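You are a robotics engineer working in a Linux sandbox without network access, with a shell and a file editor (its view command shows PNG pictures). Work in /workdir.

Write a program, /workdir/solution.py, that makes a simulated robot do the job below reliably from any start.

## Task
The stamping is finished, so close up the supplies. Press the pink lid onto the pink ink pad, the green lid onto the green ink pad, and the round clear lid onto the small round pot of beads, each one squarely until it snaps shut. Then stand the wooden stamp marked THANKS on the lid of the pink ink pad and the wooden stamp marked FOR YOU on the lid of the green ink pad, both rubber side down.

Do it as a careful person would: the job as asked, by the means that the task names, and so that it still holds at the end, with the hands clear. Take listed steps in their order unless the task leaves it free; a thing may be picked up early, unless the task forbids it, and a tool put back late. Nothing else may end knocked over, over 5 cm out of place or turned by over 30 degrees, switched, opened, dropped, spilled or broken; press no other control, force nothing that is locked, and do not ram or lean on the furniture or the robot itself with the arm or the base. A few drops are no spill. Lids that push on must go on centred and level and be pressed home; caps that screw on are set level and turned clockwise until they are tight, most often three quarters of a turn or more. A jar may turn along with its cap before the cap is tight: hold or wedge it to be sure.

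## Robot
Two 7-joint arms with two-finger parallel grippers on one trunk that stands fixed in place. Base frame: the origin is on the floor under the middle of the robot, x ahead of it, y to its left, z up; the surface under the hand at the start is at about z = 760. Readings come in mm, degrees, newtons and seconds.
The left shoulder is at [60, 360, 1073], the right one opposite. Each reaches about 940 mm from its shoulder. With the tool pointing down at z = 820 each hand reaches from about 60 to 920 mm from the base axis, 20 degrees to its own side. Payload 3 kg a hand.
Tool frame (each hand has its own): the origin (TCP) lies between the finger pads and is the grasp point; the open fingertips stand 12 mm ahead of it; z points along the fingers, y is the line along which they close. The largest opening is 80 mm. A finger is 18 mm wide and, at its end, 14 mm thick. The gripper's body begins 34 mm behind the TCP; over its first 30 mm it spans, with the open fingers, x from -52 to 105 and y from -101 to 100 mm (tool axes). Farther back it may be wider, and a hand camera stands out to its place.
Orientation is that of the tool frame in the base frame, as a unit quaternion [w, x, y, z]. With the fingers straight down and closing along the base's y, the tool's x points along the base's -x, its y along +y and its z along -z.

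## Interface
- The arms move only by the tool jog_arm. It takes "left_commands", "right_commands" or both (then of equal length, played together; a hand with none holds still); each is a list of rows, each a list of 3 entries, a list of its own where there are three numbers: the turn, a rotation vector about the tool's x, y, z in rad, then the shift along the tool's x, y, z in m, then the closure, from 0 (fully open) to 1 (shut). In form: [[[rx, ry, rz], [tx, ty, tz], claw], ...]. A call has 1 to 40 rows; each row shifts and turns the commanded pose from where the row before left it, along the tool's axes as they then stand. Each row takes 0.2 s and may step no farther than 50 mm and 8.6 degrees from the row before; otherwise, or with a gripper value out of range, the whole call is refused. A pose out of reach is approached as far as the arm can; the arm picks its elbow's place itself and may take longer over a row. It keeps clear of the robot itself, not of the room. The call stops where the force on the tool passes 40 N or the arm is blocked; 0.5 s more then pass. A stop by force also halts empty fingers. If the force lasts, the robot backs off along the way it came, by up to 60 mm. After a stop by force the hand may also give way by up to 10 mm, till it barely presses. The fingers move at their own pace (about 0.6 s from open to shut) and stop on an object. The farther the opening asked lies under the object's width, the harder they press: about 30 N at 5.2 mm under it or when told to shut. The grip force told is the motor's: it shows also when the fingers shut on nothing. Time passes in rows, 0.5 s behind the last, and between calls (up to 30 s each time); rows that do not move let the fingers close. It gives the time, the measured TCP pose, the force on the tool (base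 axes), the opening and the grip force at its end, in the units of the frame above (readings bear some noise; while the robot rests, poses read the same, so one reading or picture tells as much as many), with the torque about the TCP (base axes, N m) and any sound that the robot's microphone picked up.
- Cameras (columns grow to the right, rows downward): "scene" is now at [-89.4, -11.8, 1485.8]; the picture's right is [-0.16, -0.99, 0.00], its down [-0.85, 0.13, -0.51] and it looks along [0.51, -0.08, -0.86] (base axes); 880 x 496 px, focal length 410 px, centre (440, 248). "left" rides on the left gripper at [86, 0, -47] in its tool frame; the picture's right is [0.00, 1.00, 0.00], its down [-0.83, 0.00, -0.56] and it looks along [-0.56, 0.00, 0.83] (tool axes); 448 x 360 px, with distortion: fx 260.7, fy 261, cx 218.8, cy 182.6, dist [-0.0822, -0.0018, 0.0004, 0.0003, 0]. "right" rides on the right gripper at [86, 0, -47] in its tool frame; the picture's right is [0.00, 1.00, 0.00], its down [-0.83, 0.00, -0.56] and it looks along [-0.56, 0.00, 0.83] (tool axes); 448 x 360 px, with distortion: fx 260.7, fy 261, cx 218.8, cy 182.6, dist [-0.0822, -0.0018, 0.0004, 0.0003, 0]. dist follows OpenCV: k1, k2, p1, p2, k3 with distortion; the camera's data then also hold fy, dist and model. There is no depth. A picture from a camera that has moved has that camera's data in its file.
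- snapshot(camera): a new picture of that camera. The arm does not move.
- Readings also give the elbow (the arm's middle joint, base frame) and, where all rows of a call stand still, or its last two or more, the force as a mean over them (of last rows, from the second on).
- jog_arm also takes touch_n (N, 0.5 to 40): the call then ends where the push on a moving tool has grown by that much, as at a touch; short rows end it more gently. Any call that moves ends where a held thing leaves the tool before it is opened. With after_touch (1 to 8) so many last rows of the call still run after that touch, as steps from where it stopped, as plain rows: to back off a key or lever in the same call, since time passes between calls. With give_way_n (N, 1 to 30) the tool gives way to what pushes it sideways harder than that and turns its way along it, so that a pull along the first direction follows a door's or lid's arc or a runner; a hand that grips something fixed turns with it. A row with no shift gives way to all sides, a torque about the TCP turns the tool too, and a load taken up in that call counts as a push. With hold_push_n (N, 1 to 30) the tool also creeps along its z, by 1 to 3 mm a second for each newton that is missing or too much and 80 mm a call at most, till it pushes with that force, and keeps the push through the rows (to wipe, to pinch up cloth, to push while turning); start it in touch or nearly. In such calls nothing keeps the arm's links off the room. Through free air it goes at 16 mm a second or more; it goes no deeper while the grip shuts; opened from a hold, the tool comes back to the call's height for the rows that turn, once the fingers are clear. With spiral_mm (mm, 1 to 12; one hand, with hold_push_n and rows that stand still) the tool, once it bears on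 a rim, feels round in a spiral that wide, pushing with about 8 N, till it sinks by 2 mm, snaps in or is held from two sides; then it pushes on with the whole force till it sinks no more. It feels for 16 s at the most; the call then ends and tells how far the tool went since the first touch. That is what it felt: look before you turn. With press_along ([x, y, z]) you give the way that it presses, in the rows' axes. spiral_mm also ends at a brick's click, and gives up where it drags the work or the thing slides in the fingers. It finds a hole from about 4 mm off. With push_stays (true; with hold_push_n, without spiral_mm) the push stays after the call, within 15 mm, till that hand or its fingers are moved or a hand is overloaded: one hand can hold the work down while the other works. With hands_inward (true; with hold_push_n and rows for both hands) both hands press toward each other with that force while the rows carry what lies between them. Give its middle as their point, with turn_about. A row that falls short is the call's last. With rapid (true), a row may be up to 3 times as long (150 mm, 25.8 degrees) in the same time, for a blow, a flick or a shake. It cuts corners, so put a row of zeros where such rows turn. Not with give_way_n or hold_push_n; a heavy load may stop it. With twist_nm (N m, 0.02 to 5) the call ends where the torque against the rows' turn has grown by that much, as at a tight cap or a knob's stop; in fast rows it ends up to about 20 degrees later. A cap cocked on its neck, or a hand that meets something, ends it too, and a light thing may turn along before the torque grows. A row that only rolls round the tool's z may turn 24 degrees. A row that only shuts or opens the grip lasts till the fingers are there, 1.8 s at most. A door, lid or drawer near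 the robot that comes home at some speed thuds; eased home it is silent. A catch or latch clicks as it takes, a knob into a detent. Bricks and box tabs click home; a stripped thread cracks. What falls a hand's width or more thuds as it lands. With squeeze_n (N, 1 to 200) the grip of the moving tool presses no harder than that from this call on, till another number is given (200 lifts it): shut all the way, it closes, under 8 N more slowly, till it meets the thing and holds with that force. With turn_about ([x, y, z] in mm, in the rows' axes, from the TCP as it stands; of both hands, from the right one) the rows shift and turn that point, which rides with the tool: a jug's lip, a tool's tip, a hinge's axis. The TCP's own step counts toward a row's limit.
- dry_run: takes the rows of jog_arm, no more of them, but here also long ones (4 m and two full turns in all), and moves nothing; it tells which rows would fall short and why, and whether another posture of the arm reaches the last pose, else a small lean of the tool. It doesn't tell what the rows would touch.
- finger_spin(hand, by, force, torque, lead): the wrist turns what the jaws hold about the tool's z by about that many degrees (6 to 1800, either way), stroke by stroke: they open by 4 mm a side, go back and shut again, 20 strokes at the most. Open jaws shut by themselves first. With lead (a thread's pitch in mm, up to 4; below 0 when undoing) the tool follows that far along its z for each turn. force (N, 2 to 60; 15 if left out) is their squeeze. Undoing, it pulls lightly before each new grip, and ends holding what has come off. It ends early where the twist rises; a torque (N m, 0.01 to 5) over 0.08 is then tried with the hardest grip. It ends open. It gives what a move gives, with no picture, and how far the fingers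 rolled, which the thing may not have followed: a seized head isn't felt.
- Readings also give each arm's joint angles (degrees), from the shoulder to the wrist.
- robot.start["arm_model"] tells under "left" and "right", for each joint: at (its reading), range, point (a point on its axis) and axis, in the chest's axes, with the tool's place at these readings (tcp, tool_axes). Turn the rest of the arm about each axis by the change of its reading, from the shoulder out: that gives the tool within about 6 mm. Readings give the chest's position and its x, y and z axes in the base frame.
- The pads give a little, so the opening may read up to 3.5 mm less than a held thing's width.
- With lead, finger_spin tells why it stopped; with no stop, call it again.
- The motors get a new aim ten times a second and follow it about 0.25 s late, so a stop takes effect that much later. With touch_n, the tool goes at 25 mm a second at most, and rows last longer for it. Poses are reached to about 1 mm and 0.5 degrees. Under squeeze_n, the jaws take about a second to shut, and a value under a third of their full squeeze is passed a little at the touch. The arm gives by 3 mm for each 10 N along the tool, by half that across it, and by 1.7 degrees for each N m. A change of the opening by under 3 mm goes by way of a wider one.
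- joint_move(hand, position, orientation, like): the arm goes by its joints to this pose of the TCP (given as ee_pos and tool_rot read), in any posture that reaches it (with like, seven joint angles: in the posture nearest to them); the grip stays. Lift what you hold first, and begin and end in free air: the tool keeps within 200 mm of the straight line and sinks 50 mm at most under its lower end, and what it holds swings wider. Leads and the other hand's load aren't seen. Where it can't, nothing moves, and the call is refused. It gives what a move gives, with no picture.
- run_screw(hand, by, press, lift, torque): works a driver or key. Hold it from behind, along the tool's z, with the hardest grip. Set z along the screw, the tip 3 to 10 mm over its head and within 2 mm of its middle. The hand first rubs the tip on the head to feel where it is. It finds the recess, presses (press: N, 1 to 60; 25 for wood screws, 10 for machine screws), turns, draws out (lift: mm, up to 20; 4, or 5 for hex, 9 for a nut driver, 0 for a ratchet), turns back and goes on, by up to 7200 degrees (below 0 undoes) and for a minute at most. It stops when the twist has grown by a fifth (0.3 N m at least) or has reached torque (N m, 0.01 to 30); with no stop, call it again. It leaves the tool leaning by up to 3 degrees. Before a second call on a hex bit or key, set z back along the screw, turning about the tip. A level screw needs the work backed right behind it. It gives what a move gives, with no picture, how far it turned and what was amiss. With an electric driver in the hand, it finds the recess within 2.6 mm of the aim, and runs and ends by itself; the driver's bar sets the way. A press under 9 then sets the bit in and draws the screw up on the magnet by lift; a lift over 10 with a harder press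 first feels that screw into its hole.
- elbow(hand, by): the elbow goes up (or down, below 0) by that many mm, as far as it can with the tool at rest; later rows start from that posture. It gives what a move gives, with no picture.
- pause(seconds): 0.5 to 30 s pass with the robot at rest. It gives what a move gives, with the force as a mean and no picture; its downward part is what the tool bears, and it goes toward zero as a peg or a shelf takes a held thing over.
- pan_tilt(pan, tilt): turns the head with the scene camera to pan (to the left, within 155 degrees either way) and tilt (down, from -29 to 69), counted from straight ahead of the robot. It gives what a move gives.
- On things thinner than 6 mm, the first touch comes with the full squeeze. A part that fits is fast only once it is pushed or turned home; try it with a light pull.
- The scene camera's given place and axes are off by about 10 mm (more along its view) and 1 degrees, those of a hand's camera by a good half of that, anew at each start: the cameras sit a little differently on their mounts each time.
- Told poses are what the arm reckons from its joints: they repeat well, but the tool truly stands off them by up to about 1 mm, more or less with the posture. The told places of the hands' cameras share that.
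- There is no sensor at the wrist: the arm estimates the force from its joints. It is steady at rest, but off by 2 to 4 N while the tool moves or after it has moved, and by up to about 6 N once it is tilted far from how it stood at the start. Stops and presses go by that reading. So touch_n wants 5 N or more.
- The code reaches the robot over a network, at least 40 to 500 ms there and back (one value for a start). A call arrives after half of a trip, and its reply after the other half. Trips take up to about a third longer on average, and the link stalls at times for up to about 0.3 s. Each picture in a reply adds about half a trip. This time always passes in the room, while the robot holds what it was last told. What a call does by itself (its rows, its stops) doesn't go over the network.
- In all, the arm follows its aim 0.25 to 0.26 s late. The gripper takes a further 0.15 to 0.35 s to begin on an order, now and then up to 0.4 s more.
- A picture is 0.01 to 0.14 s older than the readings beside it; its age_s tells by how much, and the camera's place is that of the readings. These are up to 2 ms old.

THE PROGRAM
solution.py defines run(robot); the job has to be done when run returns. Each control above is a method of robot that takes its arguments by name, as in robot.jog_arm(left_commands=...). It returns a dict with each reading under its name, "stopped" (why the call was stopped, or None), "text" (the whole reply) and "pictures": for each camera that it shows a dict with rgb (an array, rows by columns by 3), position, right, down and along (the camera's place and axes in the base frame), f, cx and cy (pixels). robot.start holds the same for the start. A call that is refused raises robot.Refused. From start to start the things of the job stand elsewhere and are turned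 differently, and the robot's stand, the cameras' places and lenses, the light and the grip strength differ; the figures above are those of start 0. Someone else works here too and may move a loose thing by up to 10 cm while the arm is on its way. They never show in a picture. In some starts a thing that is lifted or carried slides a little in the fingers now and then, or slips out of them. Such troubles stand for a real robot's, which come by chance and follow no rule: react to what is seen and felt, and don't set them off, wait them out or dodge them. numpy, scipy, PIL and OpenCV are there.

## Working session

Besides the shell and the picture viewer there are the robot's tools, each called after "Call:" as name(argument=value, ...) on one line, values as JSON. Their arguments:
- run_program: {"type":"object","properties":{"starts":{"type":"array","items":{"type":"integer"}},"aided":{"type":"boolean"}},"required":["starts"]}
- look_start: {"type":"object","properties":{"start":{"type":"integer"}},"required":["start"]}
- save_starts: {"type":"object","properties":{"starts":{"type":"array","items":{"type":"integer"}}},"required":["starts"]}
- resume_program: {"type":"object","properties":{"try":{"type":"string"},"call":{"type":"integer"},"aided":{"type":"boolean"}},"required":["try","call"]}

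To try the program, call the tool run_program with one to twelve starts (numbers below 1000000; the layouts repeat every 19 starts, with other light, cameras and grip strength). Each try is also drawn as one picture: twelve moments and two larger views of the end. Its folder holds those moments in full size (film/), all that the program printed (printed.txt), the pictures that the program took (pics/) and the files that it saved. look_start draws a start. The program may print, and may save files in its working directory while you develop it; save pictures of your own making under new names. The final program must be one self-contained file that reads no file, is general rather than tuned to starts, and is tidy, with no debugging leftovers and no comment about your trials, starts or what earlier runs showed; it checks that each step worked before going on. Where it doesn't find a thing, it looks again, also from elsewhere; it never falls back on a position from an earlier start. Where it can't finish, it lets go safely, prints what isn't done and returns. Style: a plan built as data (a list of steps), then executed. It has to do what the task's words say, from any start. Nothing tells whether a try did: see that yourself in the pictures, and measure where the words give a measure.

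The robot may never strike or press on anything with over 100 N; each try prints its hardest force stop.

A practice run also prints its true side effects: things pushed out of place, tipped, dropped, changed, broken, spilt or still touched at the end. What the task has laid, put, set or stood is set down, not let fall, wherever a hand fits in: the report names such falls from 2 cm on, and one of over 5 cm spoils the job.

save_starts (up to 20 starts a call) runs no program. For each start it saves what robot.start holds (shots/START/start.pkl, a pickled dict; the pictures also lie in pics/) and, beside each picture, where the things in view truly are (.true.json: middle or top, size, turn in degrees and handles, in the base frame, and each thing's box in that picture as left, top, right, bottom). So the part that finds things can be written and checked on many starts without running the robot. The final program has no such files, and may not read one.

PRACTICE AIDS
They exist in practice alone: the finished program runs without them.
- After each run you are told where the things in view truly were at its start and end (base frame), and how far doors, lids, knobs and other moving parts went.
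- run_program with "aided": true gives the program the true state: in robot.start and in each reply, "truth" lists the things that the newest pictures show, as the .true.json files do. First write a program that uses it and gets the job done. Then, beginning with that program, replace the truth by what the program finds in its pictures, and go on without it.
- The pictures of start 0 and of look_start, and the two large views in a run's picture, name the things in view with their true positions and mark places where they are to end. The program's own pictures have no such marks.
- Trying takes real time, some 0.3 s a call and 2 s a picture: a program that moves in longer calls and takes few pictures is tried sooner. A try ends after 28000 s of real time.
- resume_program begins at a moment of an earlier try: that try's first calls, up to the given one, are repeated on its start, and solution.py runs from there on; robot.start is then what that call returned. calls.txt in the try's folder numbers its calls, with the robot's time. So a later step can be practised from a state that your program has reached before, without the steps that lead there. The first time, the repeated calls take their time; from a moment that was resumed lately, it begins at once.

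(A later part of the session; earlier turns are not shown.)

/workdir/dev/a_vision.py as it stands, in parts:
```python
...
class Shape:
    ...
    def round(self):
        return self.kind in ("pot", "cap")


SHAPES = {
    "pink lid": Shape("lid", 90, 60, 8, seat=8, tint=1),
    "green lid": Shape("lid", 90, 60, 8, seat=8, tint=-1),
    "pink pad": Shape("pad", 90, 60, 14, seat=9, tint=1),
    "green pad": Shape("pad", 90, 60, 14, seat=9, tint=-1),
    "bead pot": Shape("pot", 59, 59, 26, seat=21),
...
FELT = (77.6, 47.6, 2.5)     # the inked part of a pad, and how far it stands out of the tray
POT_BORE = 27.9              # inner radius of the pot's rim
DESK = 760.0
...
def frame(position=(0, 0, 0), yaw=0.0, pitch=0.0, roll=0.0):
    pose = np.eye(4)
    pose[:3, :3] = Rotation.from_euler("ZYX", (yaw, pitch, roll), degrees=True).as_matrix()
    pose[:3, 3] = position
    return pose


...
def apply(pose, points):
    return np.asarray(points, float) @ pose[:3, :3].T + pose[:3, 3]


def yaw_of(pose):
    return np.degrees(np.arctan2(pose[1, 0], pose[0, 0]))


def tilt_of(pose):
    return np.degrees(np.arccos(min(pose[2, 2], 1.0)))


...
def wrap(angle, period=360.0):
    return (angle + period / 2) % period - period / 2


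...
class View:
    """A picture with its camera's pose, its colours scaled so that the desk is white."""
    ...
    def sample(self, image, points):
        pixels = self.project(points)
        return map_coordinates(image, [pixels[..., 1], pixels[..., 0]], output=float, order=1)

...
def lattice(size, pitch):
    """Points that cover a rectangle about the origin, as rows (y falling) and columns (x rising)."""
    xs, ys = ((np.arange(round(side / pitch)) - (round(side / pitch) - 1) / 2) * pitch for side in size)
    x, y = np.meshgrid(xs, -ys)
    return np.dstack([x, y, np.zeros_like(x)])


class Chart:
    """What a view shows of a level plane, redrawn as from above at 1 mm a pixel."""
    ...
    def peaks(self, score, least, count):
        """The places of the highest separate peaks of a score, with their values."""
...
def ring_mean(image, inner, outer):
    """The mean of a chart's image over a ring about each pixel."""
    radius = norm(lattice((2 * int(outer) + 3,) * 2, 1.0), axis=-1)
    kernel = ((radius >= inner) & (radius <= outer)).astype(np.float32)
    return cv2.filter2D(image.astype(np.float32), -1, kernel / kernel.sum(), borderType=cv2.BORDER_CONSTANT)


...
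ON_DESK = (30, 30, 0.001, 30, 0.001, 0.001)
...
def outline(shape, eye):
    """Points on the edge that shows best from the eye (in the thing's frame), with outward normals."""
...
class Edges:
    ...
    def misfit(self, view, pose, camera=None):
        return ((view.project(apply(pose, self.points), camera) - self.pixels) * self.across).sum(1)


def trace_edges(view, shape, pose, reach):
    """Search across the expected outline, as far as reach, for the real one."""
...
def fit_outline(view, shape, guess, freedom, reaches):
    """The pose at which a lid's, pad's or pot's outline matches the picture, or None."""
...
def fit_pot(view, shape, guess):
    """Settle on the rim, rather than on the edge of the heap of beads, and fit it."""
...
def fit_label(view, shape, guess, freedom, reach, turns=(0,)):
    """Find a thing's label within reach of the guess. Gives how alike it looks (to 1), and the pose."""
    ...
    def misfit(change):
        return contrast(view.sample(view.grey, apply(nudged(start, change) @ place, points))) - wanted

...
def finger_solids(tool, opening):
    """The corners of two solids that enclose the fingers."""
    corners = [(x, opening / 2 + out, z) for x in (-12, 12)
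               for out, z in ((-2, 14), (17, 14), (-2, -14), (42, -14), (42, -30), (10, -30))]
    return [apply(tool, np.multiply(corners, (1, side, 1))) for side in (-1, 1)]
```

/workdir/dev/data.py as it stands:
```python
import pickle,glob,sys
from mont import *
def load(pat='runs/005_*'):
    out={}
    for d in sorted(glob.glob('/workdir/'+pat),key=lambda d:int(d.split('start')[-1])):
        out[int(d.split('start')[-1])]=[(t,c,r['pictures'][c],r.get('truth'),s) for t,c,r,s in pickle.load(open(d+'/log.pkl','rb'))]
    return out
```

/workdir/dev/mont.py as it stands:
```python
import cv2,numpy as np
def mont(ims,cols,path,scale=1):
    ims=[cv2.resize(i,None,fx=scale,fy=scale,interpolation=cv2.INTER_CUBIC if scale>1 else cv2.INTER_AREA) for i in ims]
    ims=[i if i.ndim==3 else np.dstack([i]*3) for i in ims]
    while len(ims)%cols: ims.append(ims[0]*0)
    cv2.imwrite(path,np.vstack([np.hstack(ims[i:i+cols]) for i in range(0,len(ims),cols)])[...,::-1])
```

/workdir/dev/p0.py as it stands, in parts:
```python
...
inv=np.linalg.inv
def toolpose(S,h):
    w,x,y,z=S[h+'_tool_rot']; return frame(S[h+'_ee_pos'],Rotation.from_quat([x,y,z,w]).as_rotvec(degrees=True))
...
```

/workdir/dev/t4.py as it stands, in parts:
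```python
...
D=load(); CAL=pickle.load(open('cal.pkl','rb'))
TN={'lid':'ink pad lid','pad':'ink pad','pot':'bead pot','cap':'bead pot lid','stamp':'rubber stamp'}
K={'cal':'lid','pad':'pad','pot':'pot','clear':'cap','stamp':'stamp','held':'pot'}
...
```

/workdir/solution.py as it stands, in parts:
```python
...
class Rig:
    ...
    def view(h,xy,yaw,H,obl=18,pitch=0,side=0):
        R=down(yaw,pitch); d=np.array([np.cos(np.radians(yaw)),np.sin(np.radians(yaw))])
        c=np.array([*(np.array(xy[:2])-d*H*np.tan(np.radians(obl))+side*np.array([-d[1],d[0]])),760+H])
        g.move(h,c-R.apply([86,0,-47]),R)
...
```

View /tmp/m.png

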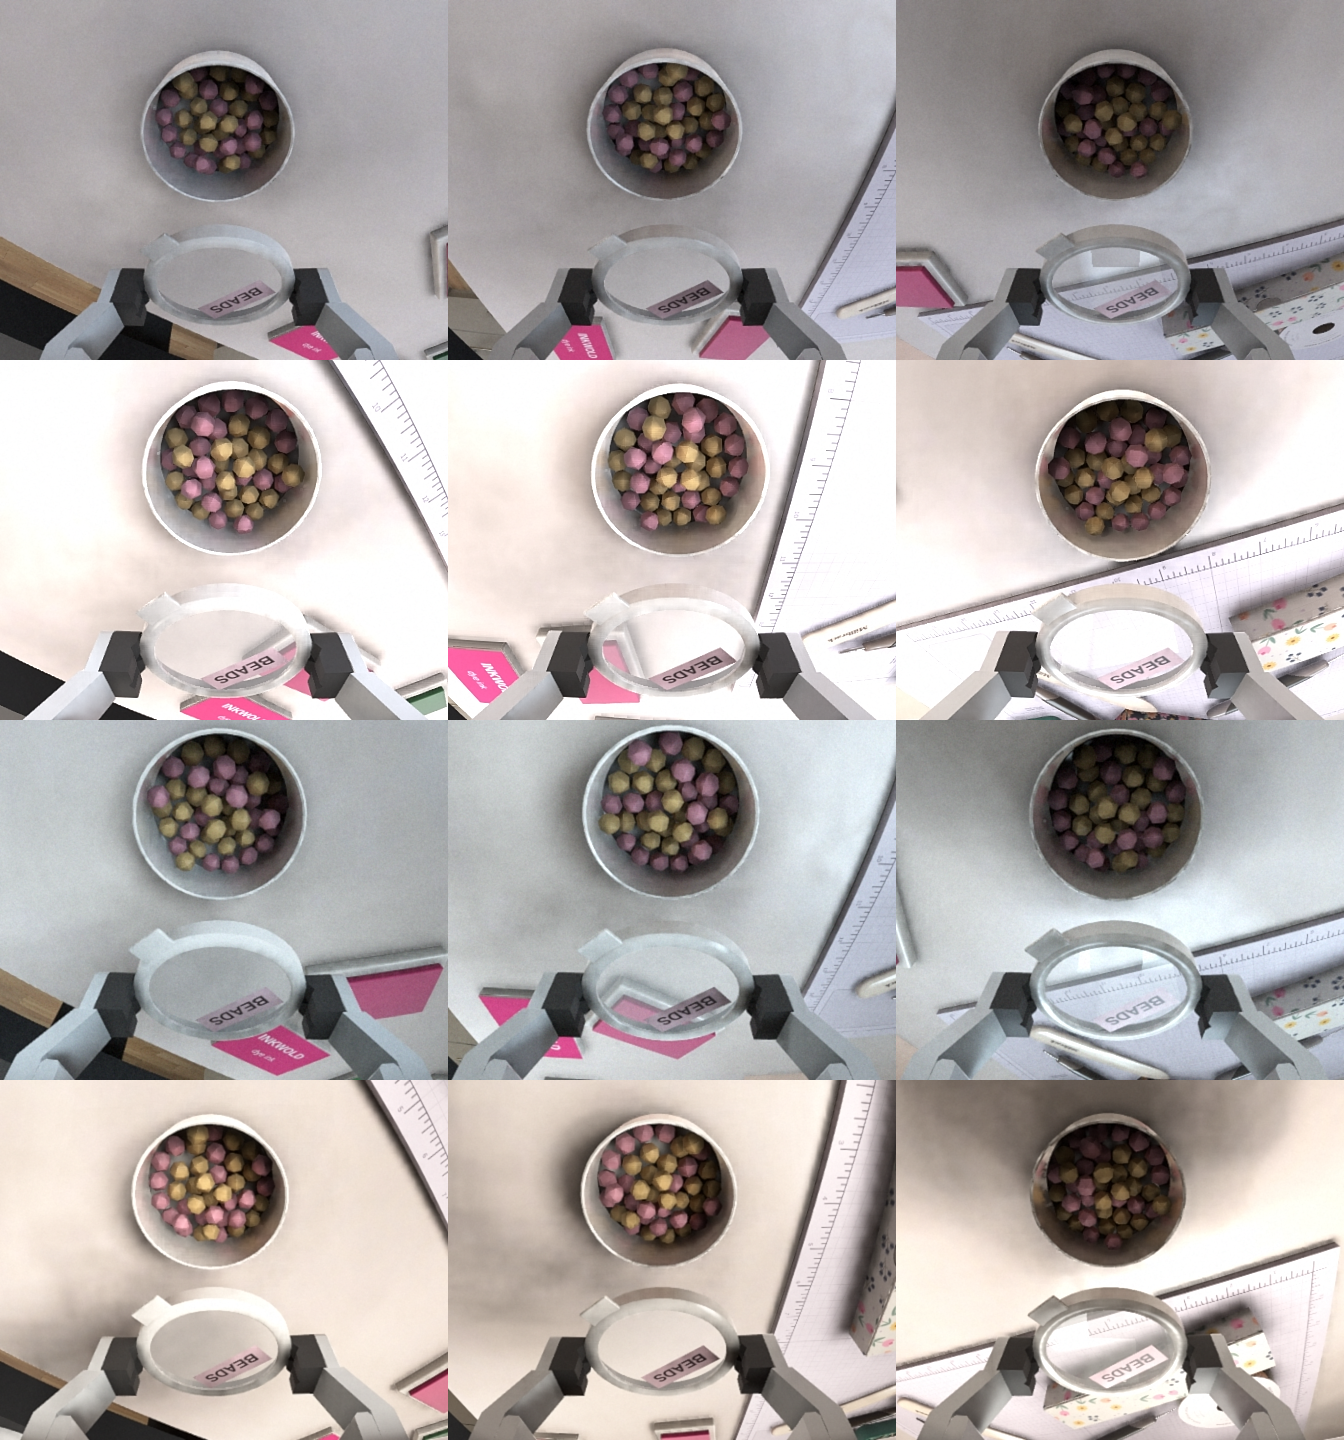

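```bash
cd /workdir/dev; cat > t5.py <<'E'
from data import *
L=pickle.load(open('../runs/003_start0/log.pkl','rb'))
mont([r['pictures'][c]['rgb'] for t,c,r,s in L if t in('pre','lift','over','near')][:12],4,'/tmp/m2.png')
for t,c,r,s in L:
    if t in('pre','lift','over','near'): print(t,s[c+'_ee_pos'],s[c+'_width'])
E
python t5.py
```

```text
pre [479.4, 100.6, 772.2] 80.0
lift [480.1, 99.2, 828.6] 59.5
over [621.0, -132.6, 850.2] 59.5
near [620.7, -132.5, 791.1] 59.5
pre [480.2, -59.6, 772.1] 80.0
lift [479.9, -61.8, 828.3] 59.2
over [556.9, -290.1, 849.9] 59.2
near [556.8, -290.9, 790.0] 59.2
pre [479.1, 250.2, 772.7] 80.0
lift [479.6, 250.4, 830.0] 61.5
over [576.7, 335.9, 850.2] 61.5
near [576.9, 335.9, 802.9] 61.5
```

View /tmp/m2.png

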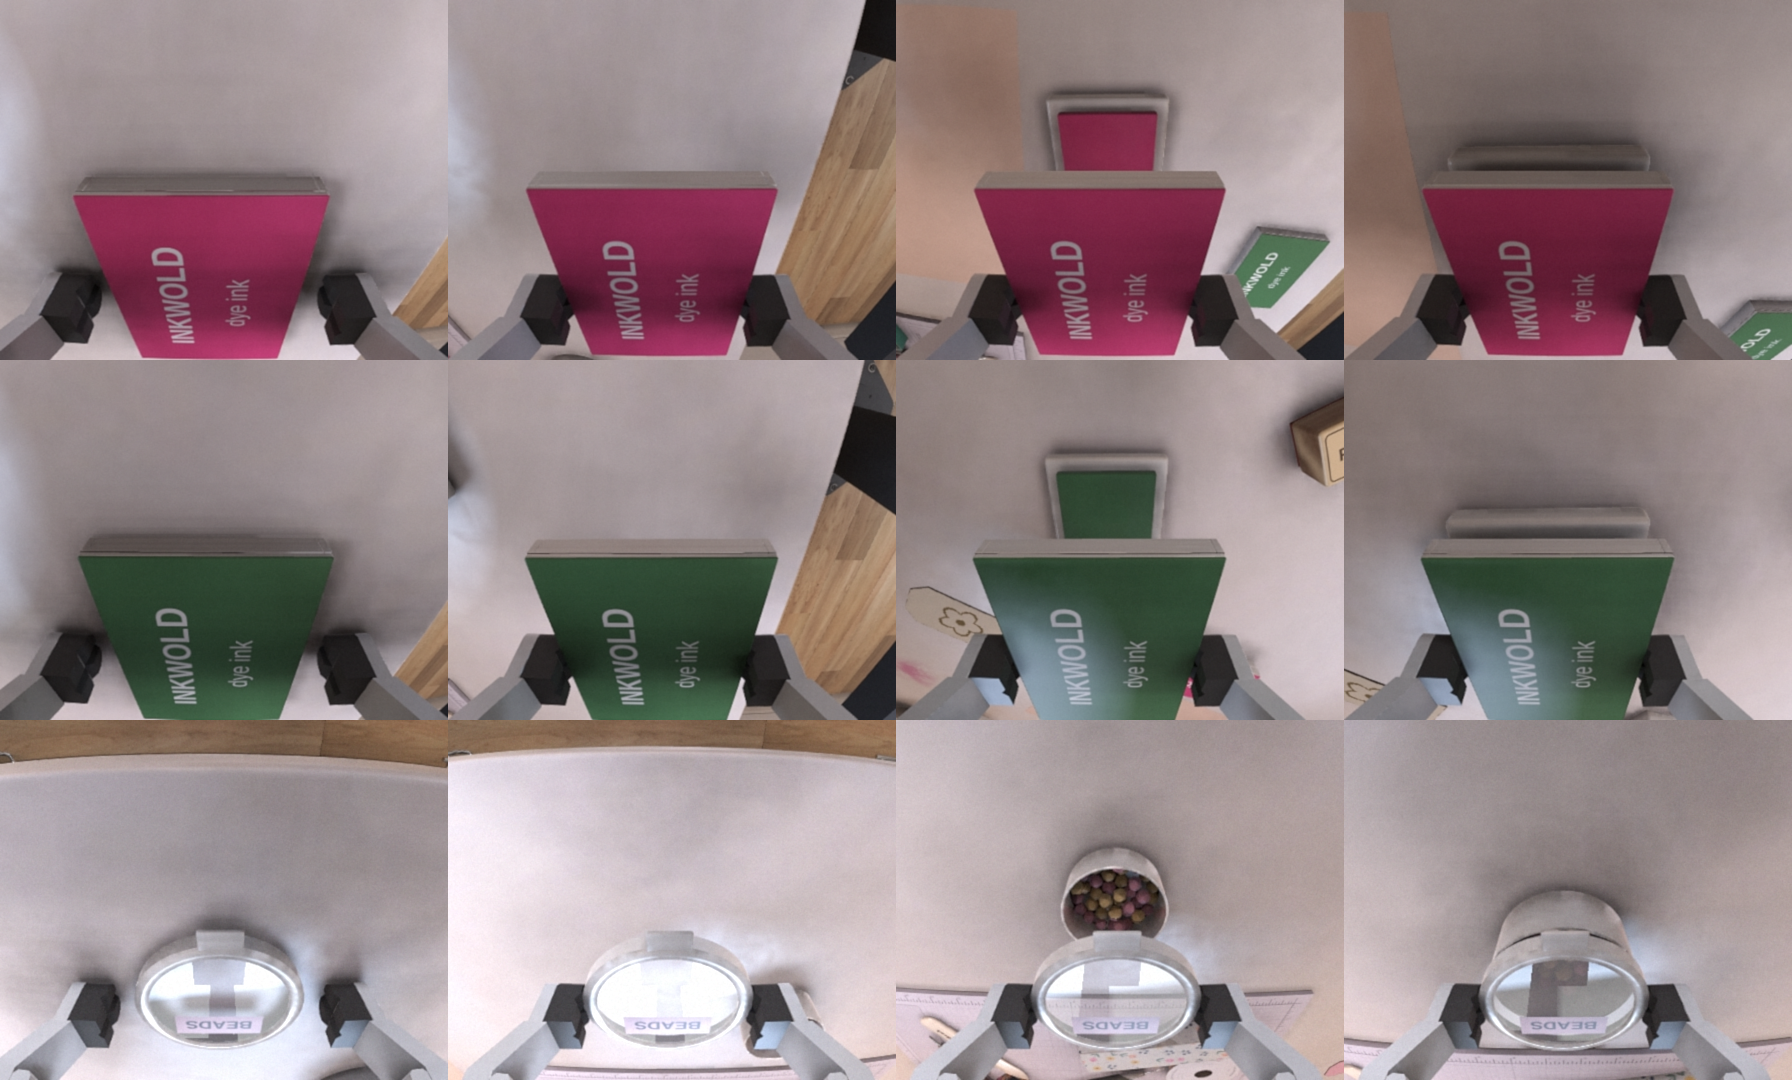

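```bash
cd /workdir/dev; cat > t6.py <<'E'
import a_vision as A, time
from a_vision import *
from p0 import toolpose,told
from data import *
np.set_printoptions(precision=2,suppress=True,linewidth=170)
D=load(); CAL=pickle.load(open('cal.pkl','rb'))
for s,L in D.items():
    allT=[o for t,c,P,T,S in L if t!='held' for o in T]
    c=np.array([o for o in allT if o['name']=='bead pot'][0]['centre'][:2])
    for t,h,P,T,S in L:
        if t!='held': continue
        tool=toolpose(S,h); view=View(P,tool@CAL[s,h],finger_solids(tool,S[h+'_width']))
        chart = Chart(view, 20, np.c_[c-100,c+100])
        dark = (chart.grey < 0.75 * ring_mean(chart.grey, 0, 60) / (ring_mean(chart.grey > 0, 0, 60) + 0.01)) & chart.seen
        pink = ring_mean(dark & (chart.magenta > 0.1) & (chart.yellow < 0.05), 0, 22)
        gold = ring_mean(dark & (chart.yellow > 0.15), 0, 22)
        score = np.minimum(np.minimum(pink, gold) / 0.08, 1) * (ring_mean(dark, 0, 22) - ring_mean(dark, 36, 42))
        pk=list(chart.peaks(score,.1,1))
        p=fit_pot(view,SHAPES['bead pot'],frame((*(c+(3,-2)),760)))
        print(s,pk[0][0]-c,'%.2f'%pk[0][1],None if p is None else p[:2,3]-c)
E
python t6.py
```

```text
1 [ 3.5 -6.5] 0.91 [-0.4   0.25]
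1 [6.5 0.5] 0.91 [-0.52  0.3 ]
1 [-0.5  4.5] 1.00 [-0.33  0.14]
2 [ 3.5 -7.5] 0.92 [ 0.05 -0.57]
2 [ 0.5 -8.5] 0.91 [-0.42  0.01]
2 [-4.5  3.5] 0.99 [-1.26  0.  ]
3 [ 3.5 -7.5] 0.92 [-0.31 -0.08]
3 [ 4.5 -6.5] 0.94 [-0.35 -0.13]
3 [0.5 4.5] 1.00 [ 0.29 -0.12]
5 [ 1.5 -8.5] 0.88 [ 0.44 -0.62]
5 [-1.5 -6.5] 0.87 None
5 [ 7.5 -0.5] 0.93 None
9 [ 3.5 -7.5] 0.84 [ 0.24 -0.19]
9 [ 0.5 -6.5] 0.86 [0.16 0.14]
9 [-0.5  4.5] 1.00 None
10 [ 4.5 -8.5] 0.92 [ 0.35 -1.25]
10 [ 5.5 -7.5] 0.94 [ 0.4  -0.94]
10 [-0.5  3.5] 0.99 [ 0.51 -0.94]
12 [ 7.5 -5.5] 0.80 [0.13 0.63]
12 [-2.5 -1.5] 0.81 [0.01 0.46]
12 [-1.5  4.5] 0.99 None
13 [-2.5 -5.5] 0.97 None
13 [-0.5 -7.5] 0.95 None
13 [ 1.5 -6.5] 0.98 None
```

```bash
cd /workdir/dev; cat > t6.py <<'E'
import a_vision as A, time
from a_vision import *
from p0 import toolpose,told
from data import *
np.set_printoptions(precision=2,suppress=True,linewidth=170)
D=load(); CAL=pickle.load(open('cal.pkl','rb')); ims=[]
sh=SHAPES['bead pot']
for s,L in D.items():
    allT=[o for t,c,P,T,S in L if t!='held' for o in T]
    c=np.array([o for o in allT if o['name']=='bead pot'][0]['centre'][:2])
    for t,h,P,T,S in L:
        if t!='held' or s not in (2,5,12,13): continue
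        tool=toolpose(S,h); view=View(P,tool@CAL[s,h],finger_solids(tool,S[h+'_width']))
        g=frame((*c,760))
        p=fit_outline(view,sh,g,ON_DESK,(1.2,.9))
        q=g if p is None else p
        e=trace_edges(view,sh,q,.9)
        points, normals = outline(sh, None)
        print(s,None if p is None else p[:2,3]-c,len(e.points),(np.abs(e.misfit(view,q))<1.5).mean(),[np.median(view.sample(view.grey, apply(q, points + out * normals))).round(2) for out in (-14, 10)])
        im=cv2.resize(P['rgb'],None,fx=2,fy=2,interpolation=cv2.INTER_CUBIC)
        for u in e.pixels: cv2.circle(im,(int(u[0]*2+1),int(u[1]*2+1)),1,(255,0,0),-1)
        ims.append(im[:430,220:660])
mont(ims,4,'/tmp/m.png')
E
python t6.py
```

```text
2 [ 0.05 -0.57] 90 0.9555555555555556 [np.float64(0.36), np.float64(0.85)]
2 [-0.42  0.  ] 90 0.9444444444444444 [np.float64(0.3), np.float64(0.84)]
2 [-1.27  0.  ] 90 0.9333333333333333 [np.float64(0.26), np.float64(0.76)]
5 [ 0.36 -0.61] 90 0.8888888888888888 [np.float64(0.35), np.float64(0.94)]
5 [ 0.91 -0.86] 90 0.6666666666666666 [np.float64(0.35), np.float64(0.85)]
5 [ 1.04 -0.32] 90 0.5777777777777777 [np.float64(0.28), np.float64(0.82)]
12 [0.13 0.63] 90 0.9888888888888889 [np.float64(0.51), np.float64(0.96)]
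12 [0.01 0.46] 90 0.9777777777777777 [np.float64(0.25), np.float64(0.89)]
12 [0.27 0.83] 90 0.5555555555555556 [np.float64(0.14), np.float64(0.78)]
13 None 90 0.5333333333333333 [np.float64(0.25), np.float64(0.86)]
13 None 90 0.4444444444444444 [np.float64(0.26), np.float64(0.86)]
13 None 90 0.26666666666666666 [np.float64(0.33), np.float64(0.88)]
```

View /tmp/m.png

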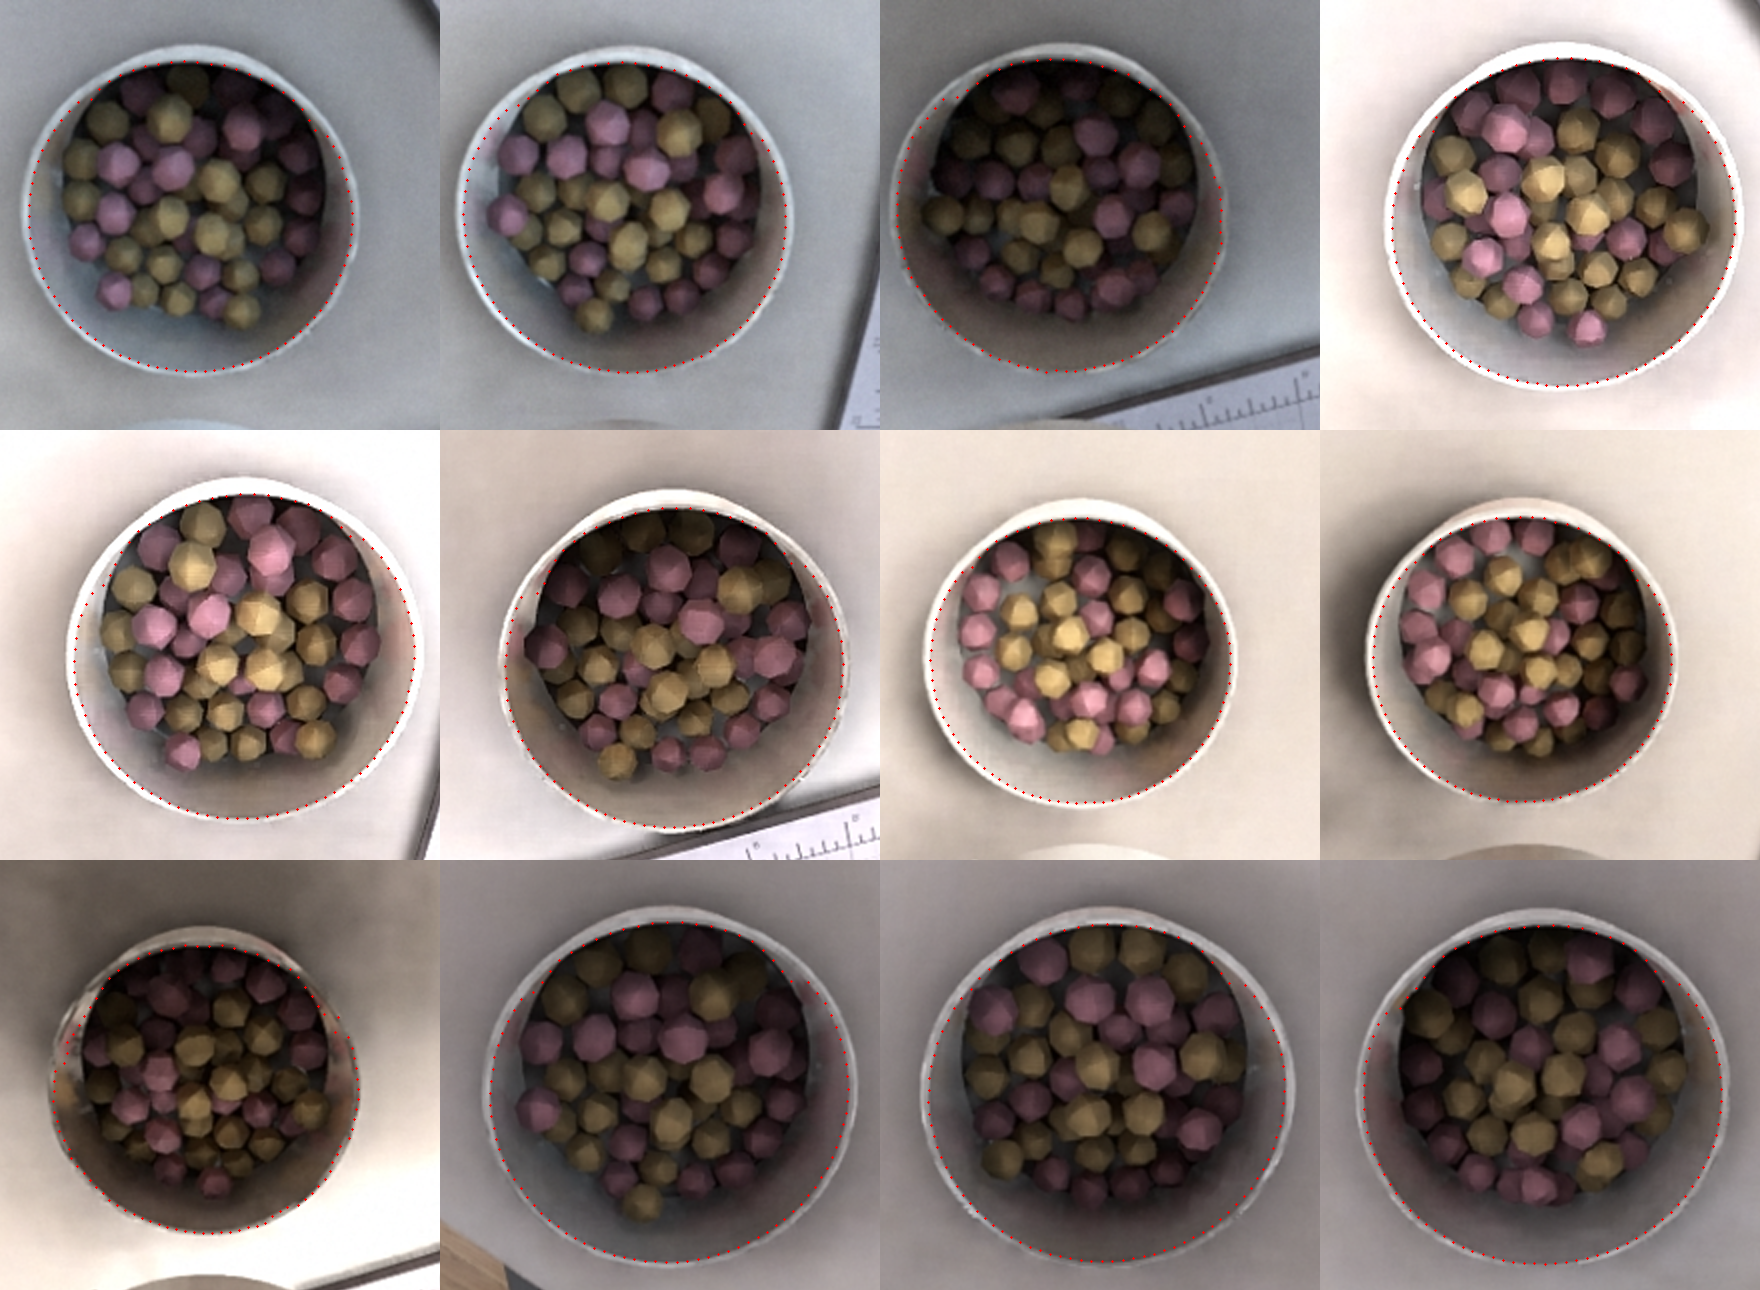

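```bash
cd /workdir/dev; cat > t6.py <<'E'
import a_vision as A, time
from a_vision import *
from p0 import toolpose,told
from data import *
np.set_printoptions(precision=2,suppress=True,linewidth=170)
D=load(); CAL=pickle.load(open('cal.pkl','rb')); ims=[]
sh=SHAPES['bead pot']
for s,L in D.items():
    allT=[o for t,c,P,T,S in L if t!='held' for o in T]
    o=[o for o in allT if o['name']=='bead pot'][0]
    c=np.array(o['centre'][:2]); E=[]
    for t,h,P,T,S in L:
        if t not in('held','pot'): continue
        tool=toolpose(S,h); view=View(P,tool@CAL[s,h],finger_solids(tool,S[h+'_width']))
        g=frame((*c,760))
        E.append((view,trace_edges(view,sh,g,1.5)))
    def r(x,EE):
        return np.concatenate([Edges(e.normals*x[2]+(0,0,x[3]),e.normals,e.pixels,e.across).misfit(v,frame((*x[:2],760))) for v,e in EE])
    x=least_squares(r,[*c,28,26],args=(E,),loss='cauchy',f_scale=.5).x
    print(s,o['size'],x-[*c,0,0],'|',*[least_squares(lambda y:r([*y,26],[e]),[*c,28],loss='cauchy',f_scale=.5).x-[*c,0] for e in E])
E
python t6.py
```

```text
1 [59.0, 59.0, 26.0] [-0.4   0.2  28.05 26.23] | [-0.23 -0.   28.14] [-0.42  0.18 28.07] [-0.48  0.15 28.13] [-0.53  0.19 28.12] [-0.21  0.11 28.15]
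2 [59.0, 59.0, 26.0] [-0.59 -0.75 28.28 24.14] | [-1.4  -0.52 27.81] [-0.6  -0.18 27.78] [ 0.04 -0.57 27.76] [-0.42  0.03 27.77] [-1.28 -0.   27.7 ]
3 [59.0, 59.0, 26.0] [-0.19 -0.05 27.9  26.69] | [ 0.05 -0.16 28.02] [-0.11 -0.25 28.03] [-0.35 -0.15 28.09] [-0.36 -0.23 28.16] [ 0.3  -0.28 28.24]
5 [59.0, 59.0, 26.0] [ 0.63 -0.4  27.85 27.28] | [ 1.1  -0.34 28.22] [ 0.85 -0.9  28.14] [ 0.32 -0.78 28.25] [ 0.78 -1.01 28.28] [ 1.16 -0.5  28.35]
9 [59.0, 59.0, 26.0] [ 0.21  0.04 28.04 26.39] | [ 0.29  0.17 28.14] [ 0.2  -0.08 28.09] [ 0.17 -0.27 28.15] [ 0.15  0.04 28.15] [ 0.43 -0.06 28.25]
10 [59.0, 59.0, 26.0] [ 0.38 -0.95 28.2  25.99] | [ 0.32 -0.79 28.24] [ 0.06 -1.02 28.24] [ 0.42 -1.14 28.18] [ 0.5  -0.88 28.25] [ 0.39 -0.87 28.16]
12 [59.0, 59.0, 26.0] [ 0.    0.5  28.01 25.99] | [-0.03  0.55 27.96] [-0.24  0.29 28.02] [ 0.12  0.62 27.94] [ 0.03  0.41 28.04] [ 0.31  0.94 28.31]
13 [59.0, 59.0, 26.0] [ 0.37 -0.34 28.2  26.58] | [ 0.4  -0.17 28.26] [ 0.55 -0.53 28.31] [ 0.15 -0.7  28.41] [ 0.57 -0.64 28.49] [ 0.35 -0.06 28.43]
```

```bash
cd /workdir/dev; sed -i 's/^POT_BORE = 27.9 /POT_BORE = 28.1 /' a_vision.py; cat > t7.py <<'E'
import a_vision as A, time
from a_vision import *
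from p0 import toolpose,told
from data import *
import dataclasses
np.set_printoptions(precision=1,suppress=True,linewidth=200)
D=load(); CAL=pickle.load(open('cal.pkl','rb')); ims=[]
sh=SHAPES['clear lid']
sh=dataclasses.replace(sh,label=dataclasses.replace(sh.label,field=(30,8)))
for s,L in D.items():
    out=[]
    for t,h,P,T,S in L:
        if t not in('clear','grip','held'): continue
        tool=toolpose(S,h); view=View(P,tool@CAL[s,h],finger_solids(tool,S[h+'_width']))
        o=[o for o in T if o['name']=='bead pot lid'][0]
        if t!='held':
            g=frame(np.array(o['centre'])*[1,1,0]+[3,0,760],-90); rel=inv(tool)@g
        else: g=tool@rel
        r=[]
        for fr in (ON_DESK,(10,10,10,10,2,2)):
            l,p=fit_label(view,sh,g,fr,9,(-6,0,6))
            d=tool[:3,:3].T@(p[:3,3]-g[:3,3])
            r.append('%.2f %s y%.1f t%.0f'%(l,d,wrap(yaw_of(p)-yaw_of(g)),tilt_of(p)))
        print(s,t,*r,sep='\t')
        im=view.sample(view.grey,apply(g,lattice((80,80),.25)+(0,0,7.3)))
        ims.append(np.clip(im*200,0,255).astype(np.uint8))
mont(ims,6,'/tmp/m.png',.8)
E
python t7.py
```

```text
1	clear	0.91 [ 0.4  0.  -0. ] y0.3 t0	0.91 [ 1.6  0.  -2.1] y0.3 t2
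1	clear	0.89 [ 0.4  0.1 -0. ] y0.0 t0	0.90 [ 0.2 -0.2 -0.3] y-0.4 t3
1	grip	0.91 [ 1.3 -0.7  0. ] y0.1 t0	0.92 [ 1.4 -0.7 -0.2] y-0.7 t1
1	held	0.91 [ 1.3 -0.7  0. ] y0.1 t0	0.91 [ 1.3 -0.7 -0.1] y-1.1 t1
1	held	0.92 [ 1.3 -0.7  0. ] y0.0 t0	0.92 [ 1.1 -0.7  0. ] y-0.9 t1
1	held	0.90 [ 1.3 -0.7  0. ] y0.1 t0	0.91 [ 1.6 -0.7 -0.3] y-0.7 t1
2	clear	0.94 [ 1.4 -0.7  0. ] y-0.4 t0	0.94 [ 2.  -0.6 -1. ] y0.4 t3
2	clear	0.94 [ 0.2 -0.4  0. ] y-0.6 t0	0.94 [-0.4 -0.6  0.9] y-0.7 t2
2	grip	0.91 [ 3.1 -0.6 -0. ] y-0.5 t0	0.92 [ 1.2 -0.5  1.1] y-1.8 t1
2	held	0.91 [ 3.1 -0.5 -0. ] y-0.7 t0	0.91 [ 1.1 -0.4  1.2] y-2.2 t2
2	held	0.91 [ 3.1 -0.5 -0. ] y-0.7 t0	0.92 [ 0.8 -0.4  1.4] y-2.1 t1
2	held	0.92 [ 3.1 -0.6 -0. ] y-0.5 t0	0.92 [ 1.1 -0.5  1.2] y-1.9 t2
3	clear	0.94 [-0.3 -0.   0. ] y0.3 t0	0.95 [ 1.  -0.1 -2.7] y0.9 t2
3	clear	0.95 [-0.   0.2 -0. ] y0.5 t0	0.95 [ 0.1 -0.3 -1.2] y0.2 t3
3	grip	0.92 [ 0.6  0.9 -0. ] y0.4 t0	0.94 [-0.7  1.5  1.1] y1.8 t2
3	held	0.91 [ 0.6  0.9 -0. ] y0.4 t0	0.93 [-0.7  1.5  1.1] y1.8 t3
3	held	0.91 [ 0.6  0.9 -0. ] y0.5 t0	0.92 [-0.4  1.4  0.9] y1.6 t2
3	held	0.91 [ 0.6  0.9 -0. ] y0.4 t0	0.93 [-0.5  1.5  0.9] y1.7 t2
5	clear	0.85 [-1.4 -0.2 -0. ] y-0.0 t0	0.86 [-0.  -0.2 -2.6] y0.7 t4
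5	clear	0.83 [-1.   1.3 -0. ] y0.2 t0	0.84 [-1.   0.9 -0.8] y-0.3 t4
5	grip	0.89 [-1.1  0.6 -0. ] y-0.1 t0	0.90 [-0.5  0.5 -0.5] y-1.0 t2
5	held	0.90 [-1.1  0.6 -0. ] y-0.1 t0	0.91 [-0.4  0.5 -0.6] y-0.9 t1
5	held	0.90 [-1.1  0.6 -0. ] y-0.1 t0	0.91 [-0.6  0.5 -0.4] y-0.9 t1
5	held	0.90 [-1.1  0.5 -0. ] y-0.1 t0	0.91 [-0.3  0.4 -0.6] y-0.8 t1
9	clear	0.91 [-0.1 -0.1  0. ] y-0.1 t0	0.92 [ 1.1 -0.1 -2.5] y0.7 t4
9	clear	0.91 [-0.1  0.6 -0. ] y-0.1 t0	0.92 [-0.1  0.3 -0.7] y-0.4 t3
9	grip	0.92 [ 0.1 -0.5  0. ] y-0.3 t0	0.92 [ 0.1 -0.4 -0. ] y-1.5 t1
9	held	0.92 [ 0.1 -0.5  0. ] y-0.4 t0	0.93 [ 0.3 -0.5 -0.2] y-1.5 t1
9	held	0.91 [ 0.1 -0.5  0. ] y-0.4 t0	0.92 [ 0.1 -0.5 -0. ] y-1.5 t1
9	held	0.93 [ 0.2 -0.5  0. ] y-0.4 t0	0.93 [ 0.4 -0.5 -0.2] y-1.4 t1
10	clear	0.88 [-0.1 -0.9  0. ] y-0.3 t0	0.88 [ 0.9 -0.9 -1.9] y0.2 t3
10	clear	0.87 [-1.3  0.4 -0. ] y-0.3 t0	0.88 [-1.1 -0.1 -1.3] y-0.7 t4
10	grip	0.89 [-0.5 -0.2  0. ] y-0.1 t0	0.91 [ 0.3 -0.3 -0.6] y-1.5 t2
10	held	0.85 [ 3.9 -0.5 -0. ] y-1.4 t0	0.90 [ 0.5 -0.2  1.9] y-2.4 t2
10	held	0.84 [ 3.9 -0.5 -0. ] y-1.4 t0	0.90 [ 0.5 -0.3  2. ] y-2.4 t2
10	held	0.85 [ 3.9 -0.5 -0. ] y-1.3 t0	0.91 [ 0.5 -0.3  1.9] y-2.3 t2
12	clear	0.91 [-0.1  0.5  0. ] y-0.4 t0	0.92 [ 0.7  0.6 -1.5] y-0.1 t3
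12	clear	0.91 [ 0.5  0.6 -0. ] y-0.3 t0	0.91 [0.2 0.4 0.1] y-0.6 t3
12	grip	0.92 [ 1.5 -0.  -0. ] y-0.4 t0	0.92 [ 0.8 -0.   0.4] y-1.4 t1
12	held	0.92 [ 1.5 -0.1 -0. ] y-0.5 t0	0.92 [ 0.8 -0.1  0.4] y-1.6 t1
12	held	0.92 [ 1.5 -0.1 -0. ] y-0.4 t0	0.92 [ 0.3 -0.   0.7] y-1.8 t1
12	held	0.93 [ 1.6 -0.  -0. ] y-0.5 t0	0.93 [ 0.9 -0.   0.4] y-1.3 t1
13	clear	0.91 [-0.2 -0.5 -0. ] y-0.2 t0	0.92 [ 1.5 -0.6 -3. ] y0.8 t5
13	clear	0.91 [-0.4  0.5 -0. ] y-0.2 t0	0.92 [-0.5  0.  -0.7] y-0.8 t4
13	grip	0.89 [ 0.2  0.2 -0. ] y-0.2 t0	0.92 [ 1.6  0.1 -0.8] y-1.4 t1
13	held	0.89 [ 0.2  0.2 -0. ] y-0.2 t0	0.92 [ 1.2  0.2 -0.6] y-1.8 t1
13	held	0.89 [ 0.2  0.2 -0. ] y-0.2 t0	0.92 [ 1.5  0.1 -0.8] y-1.3 t1
13	held	0.88 [ 0.2  0.2 -0. ] y-0.2 t0	0.91 [ 1.7  0.1 -0.9] y-1.5 t2
```

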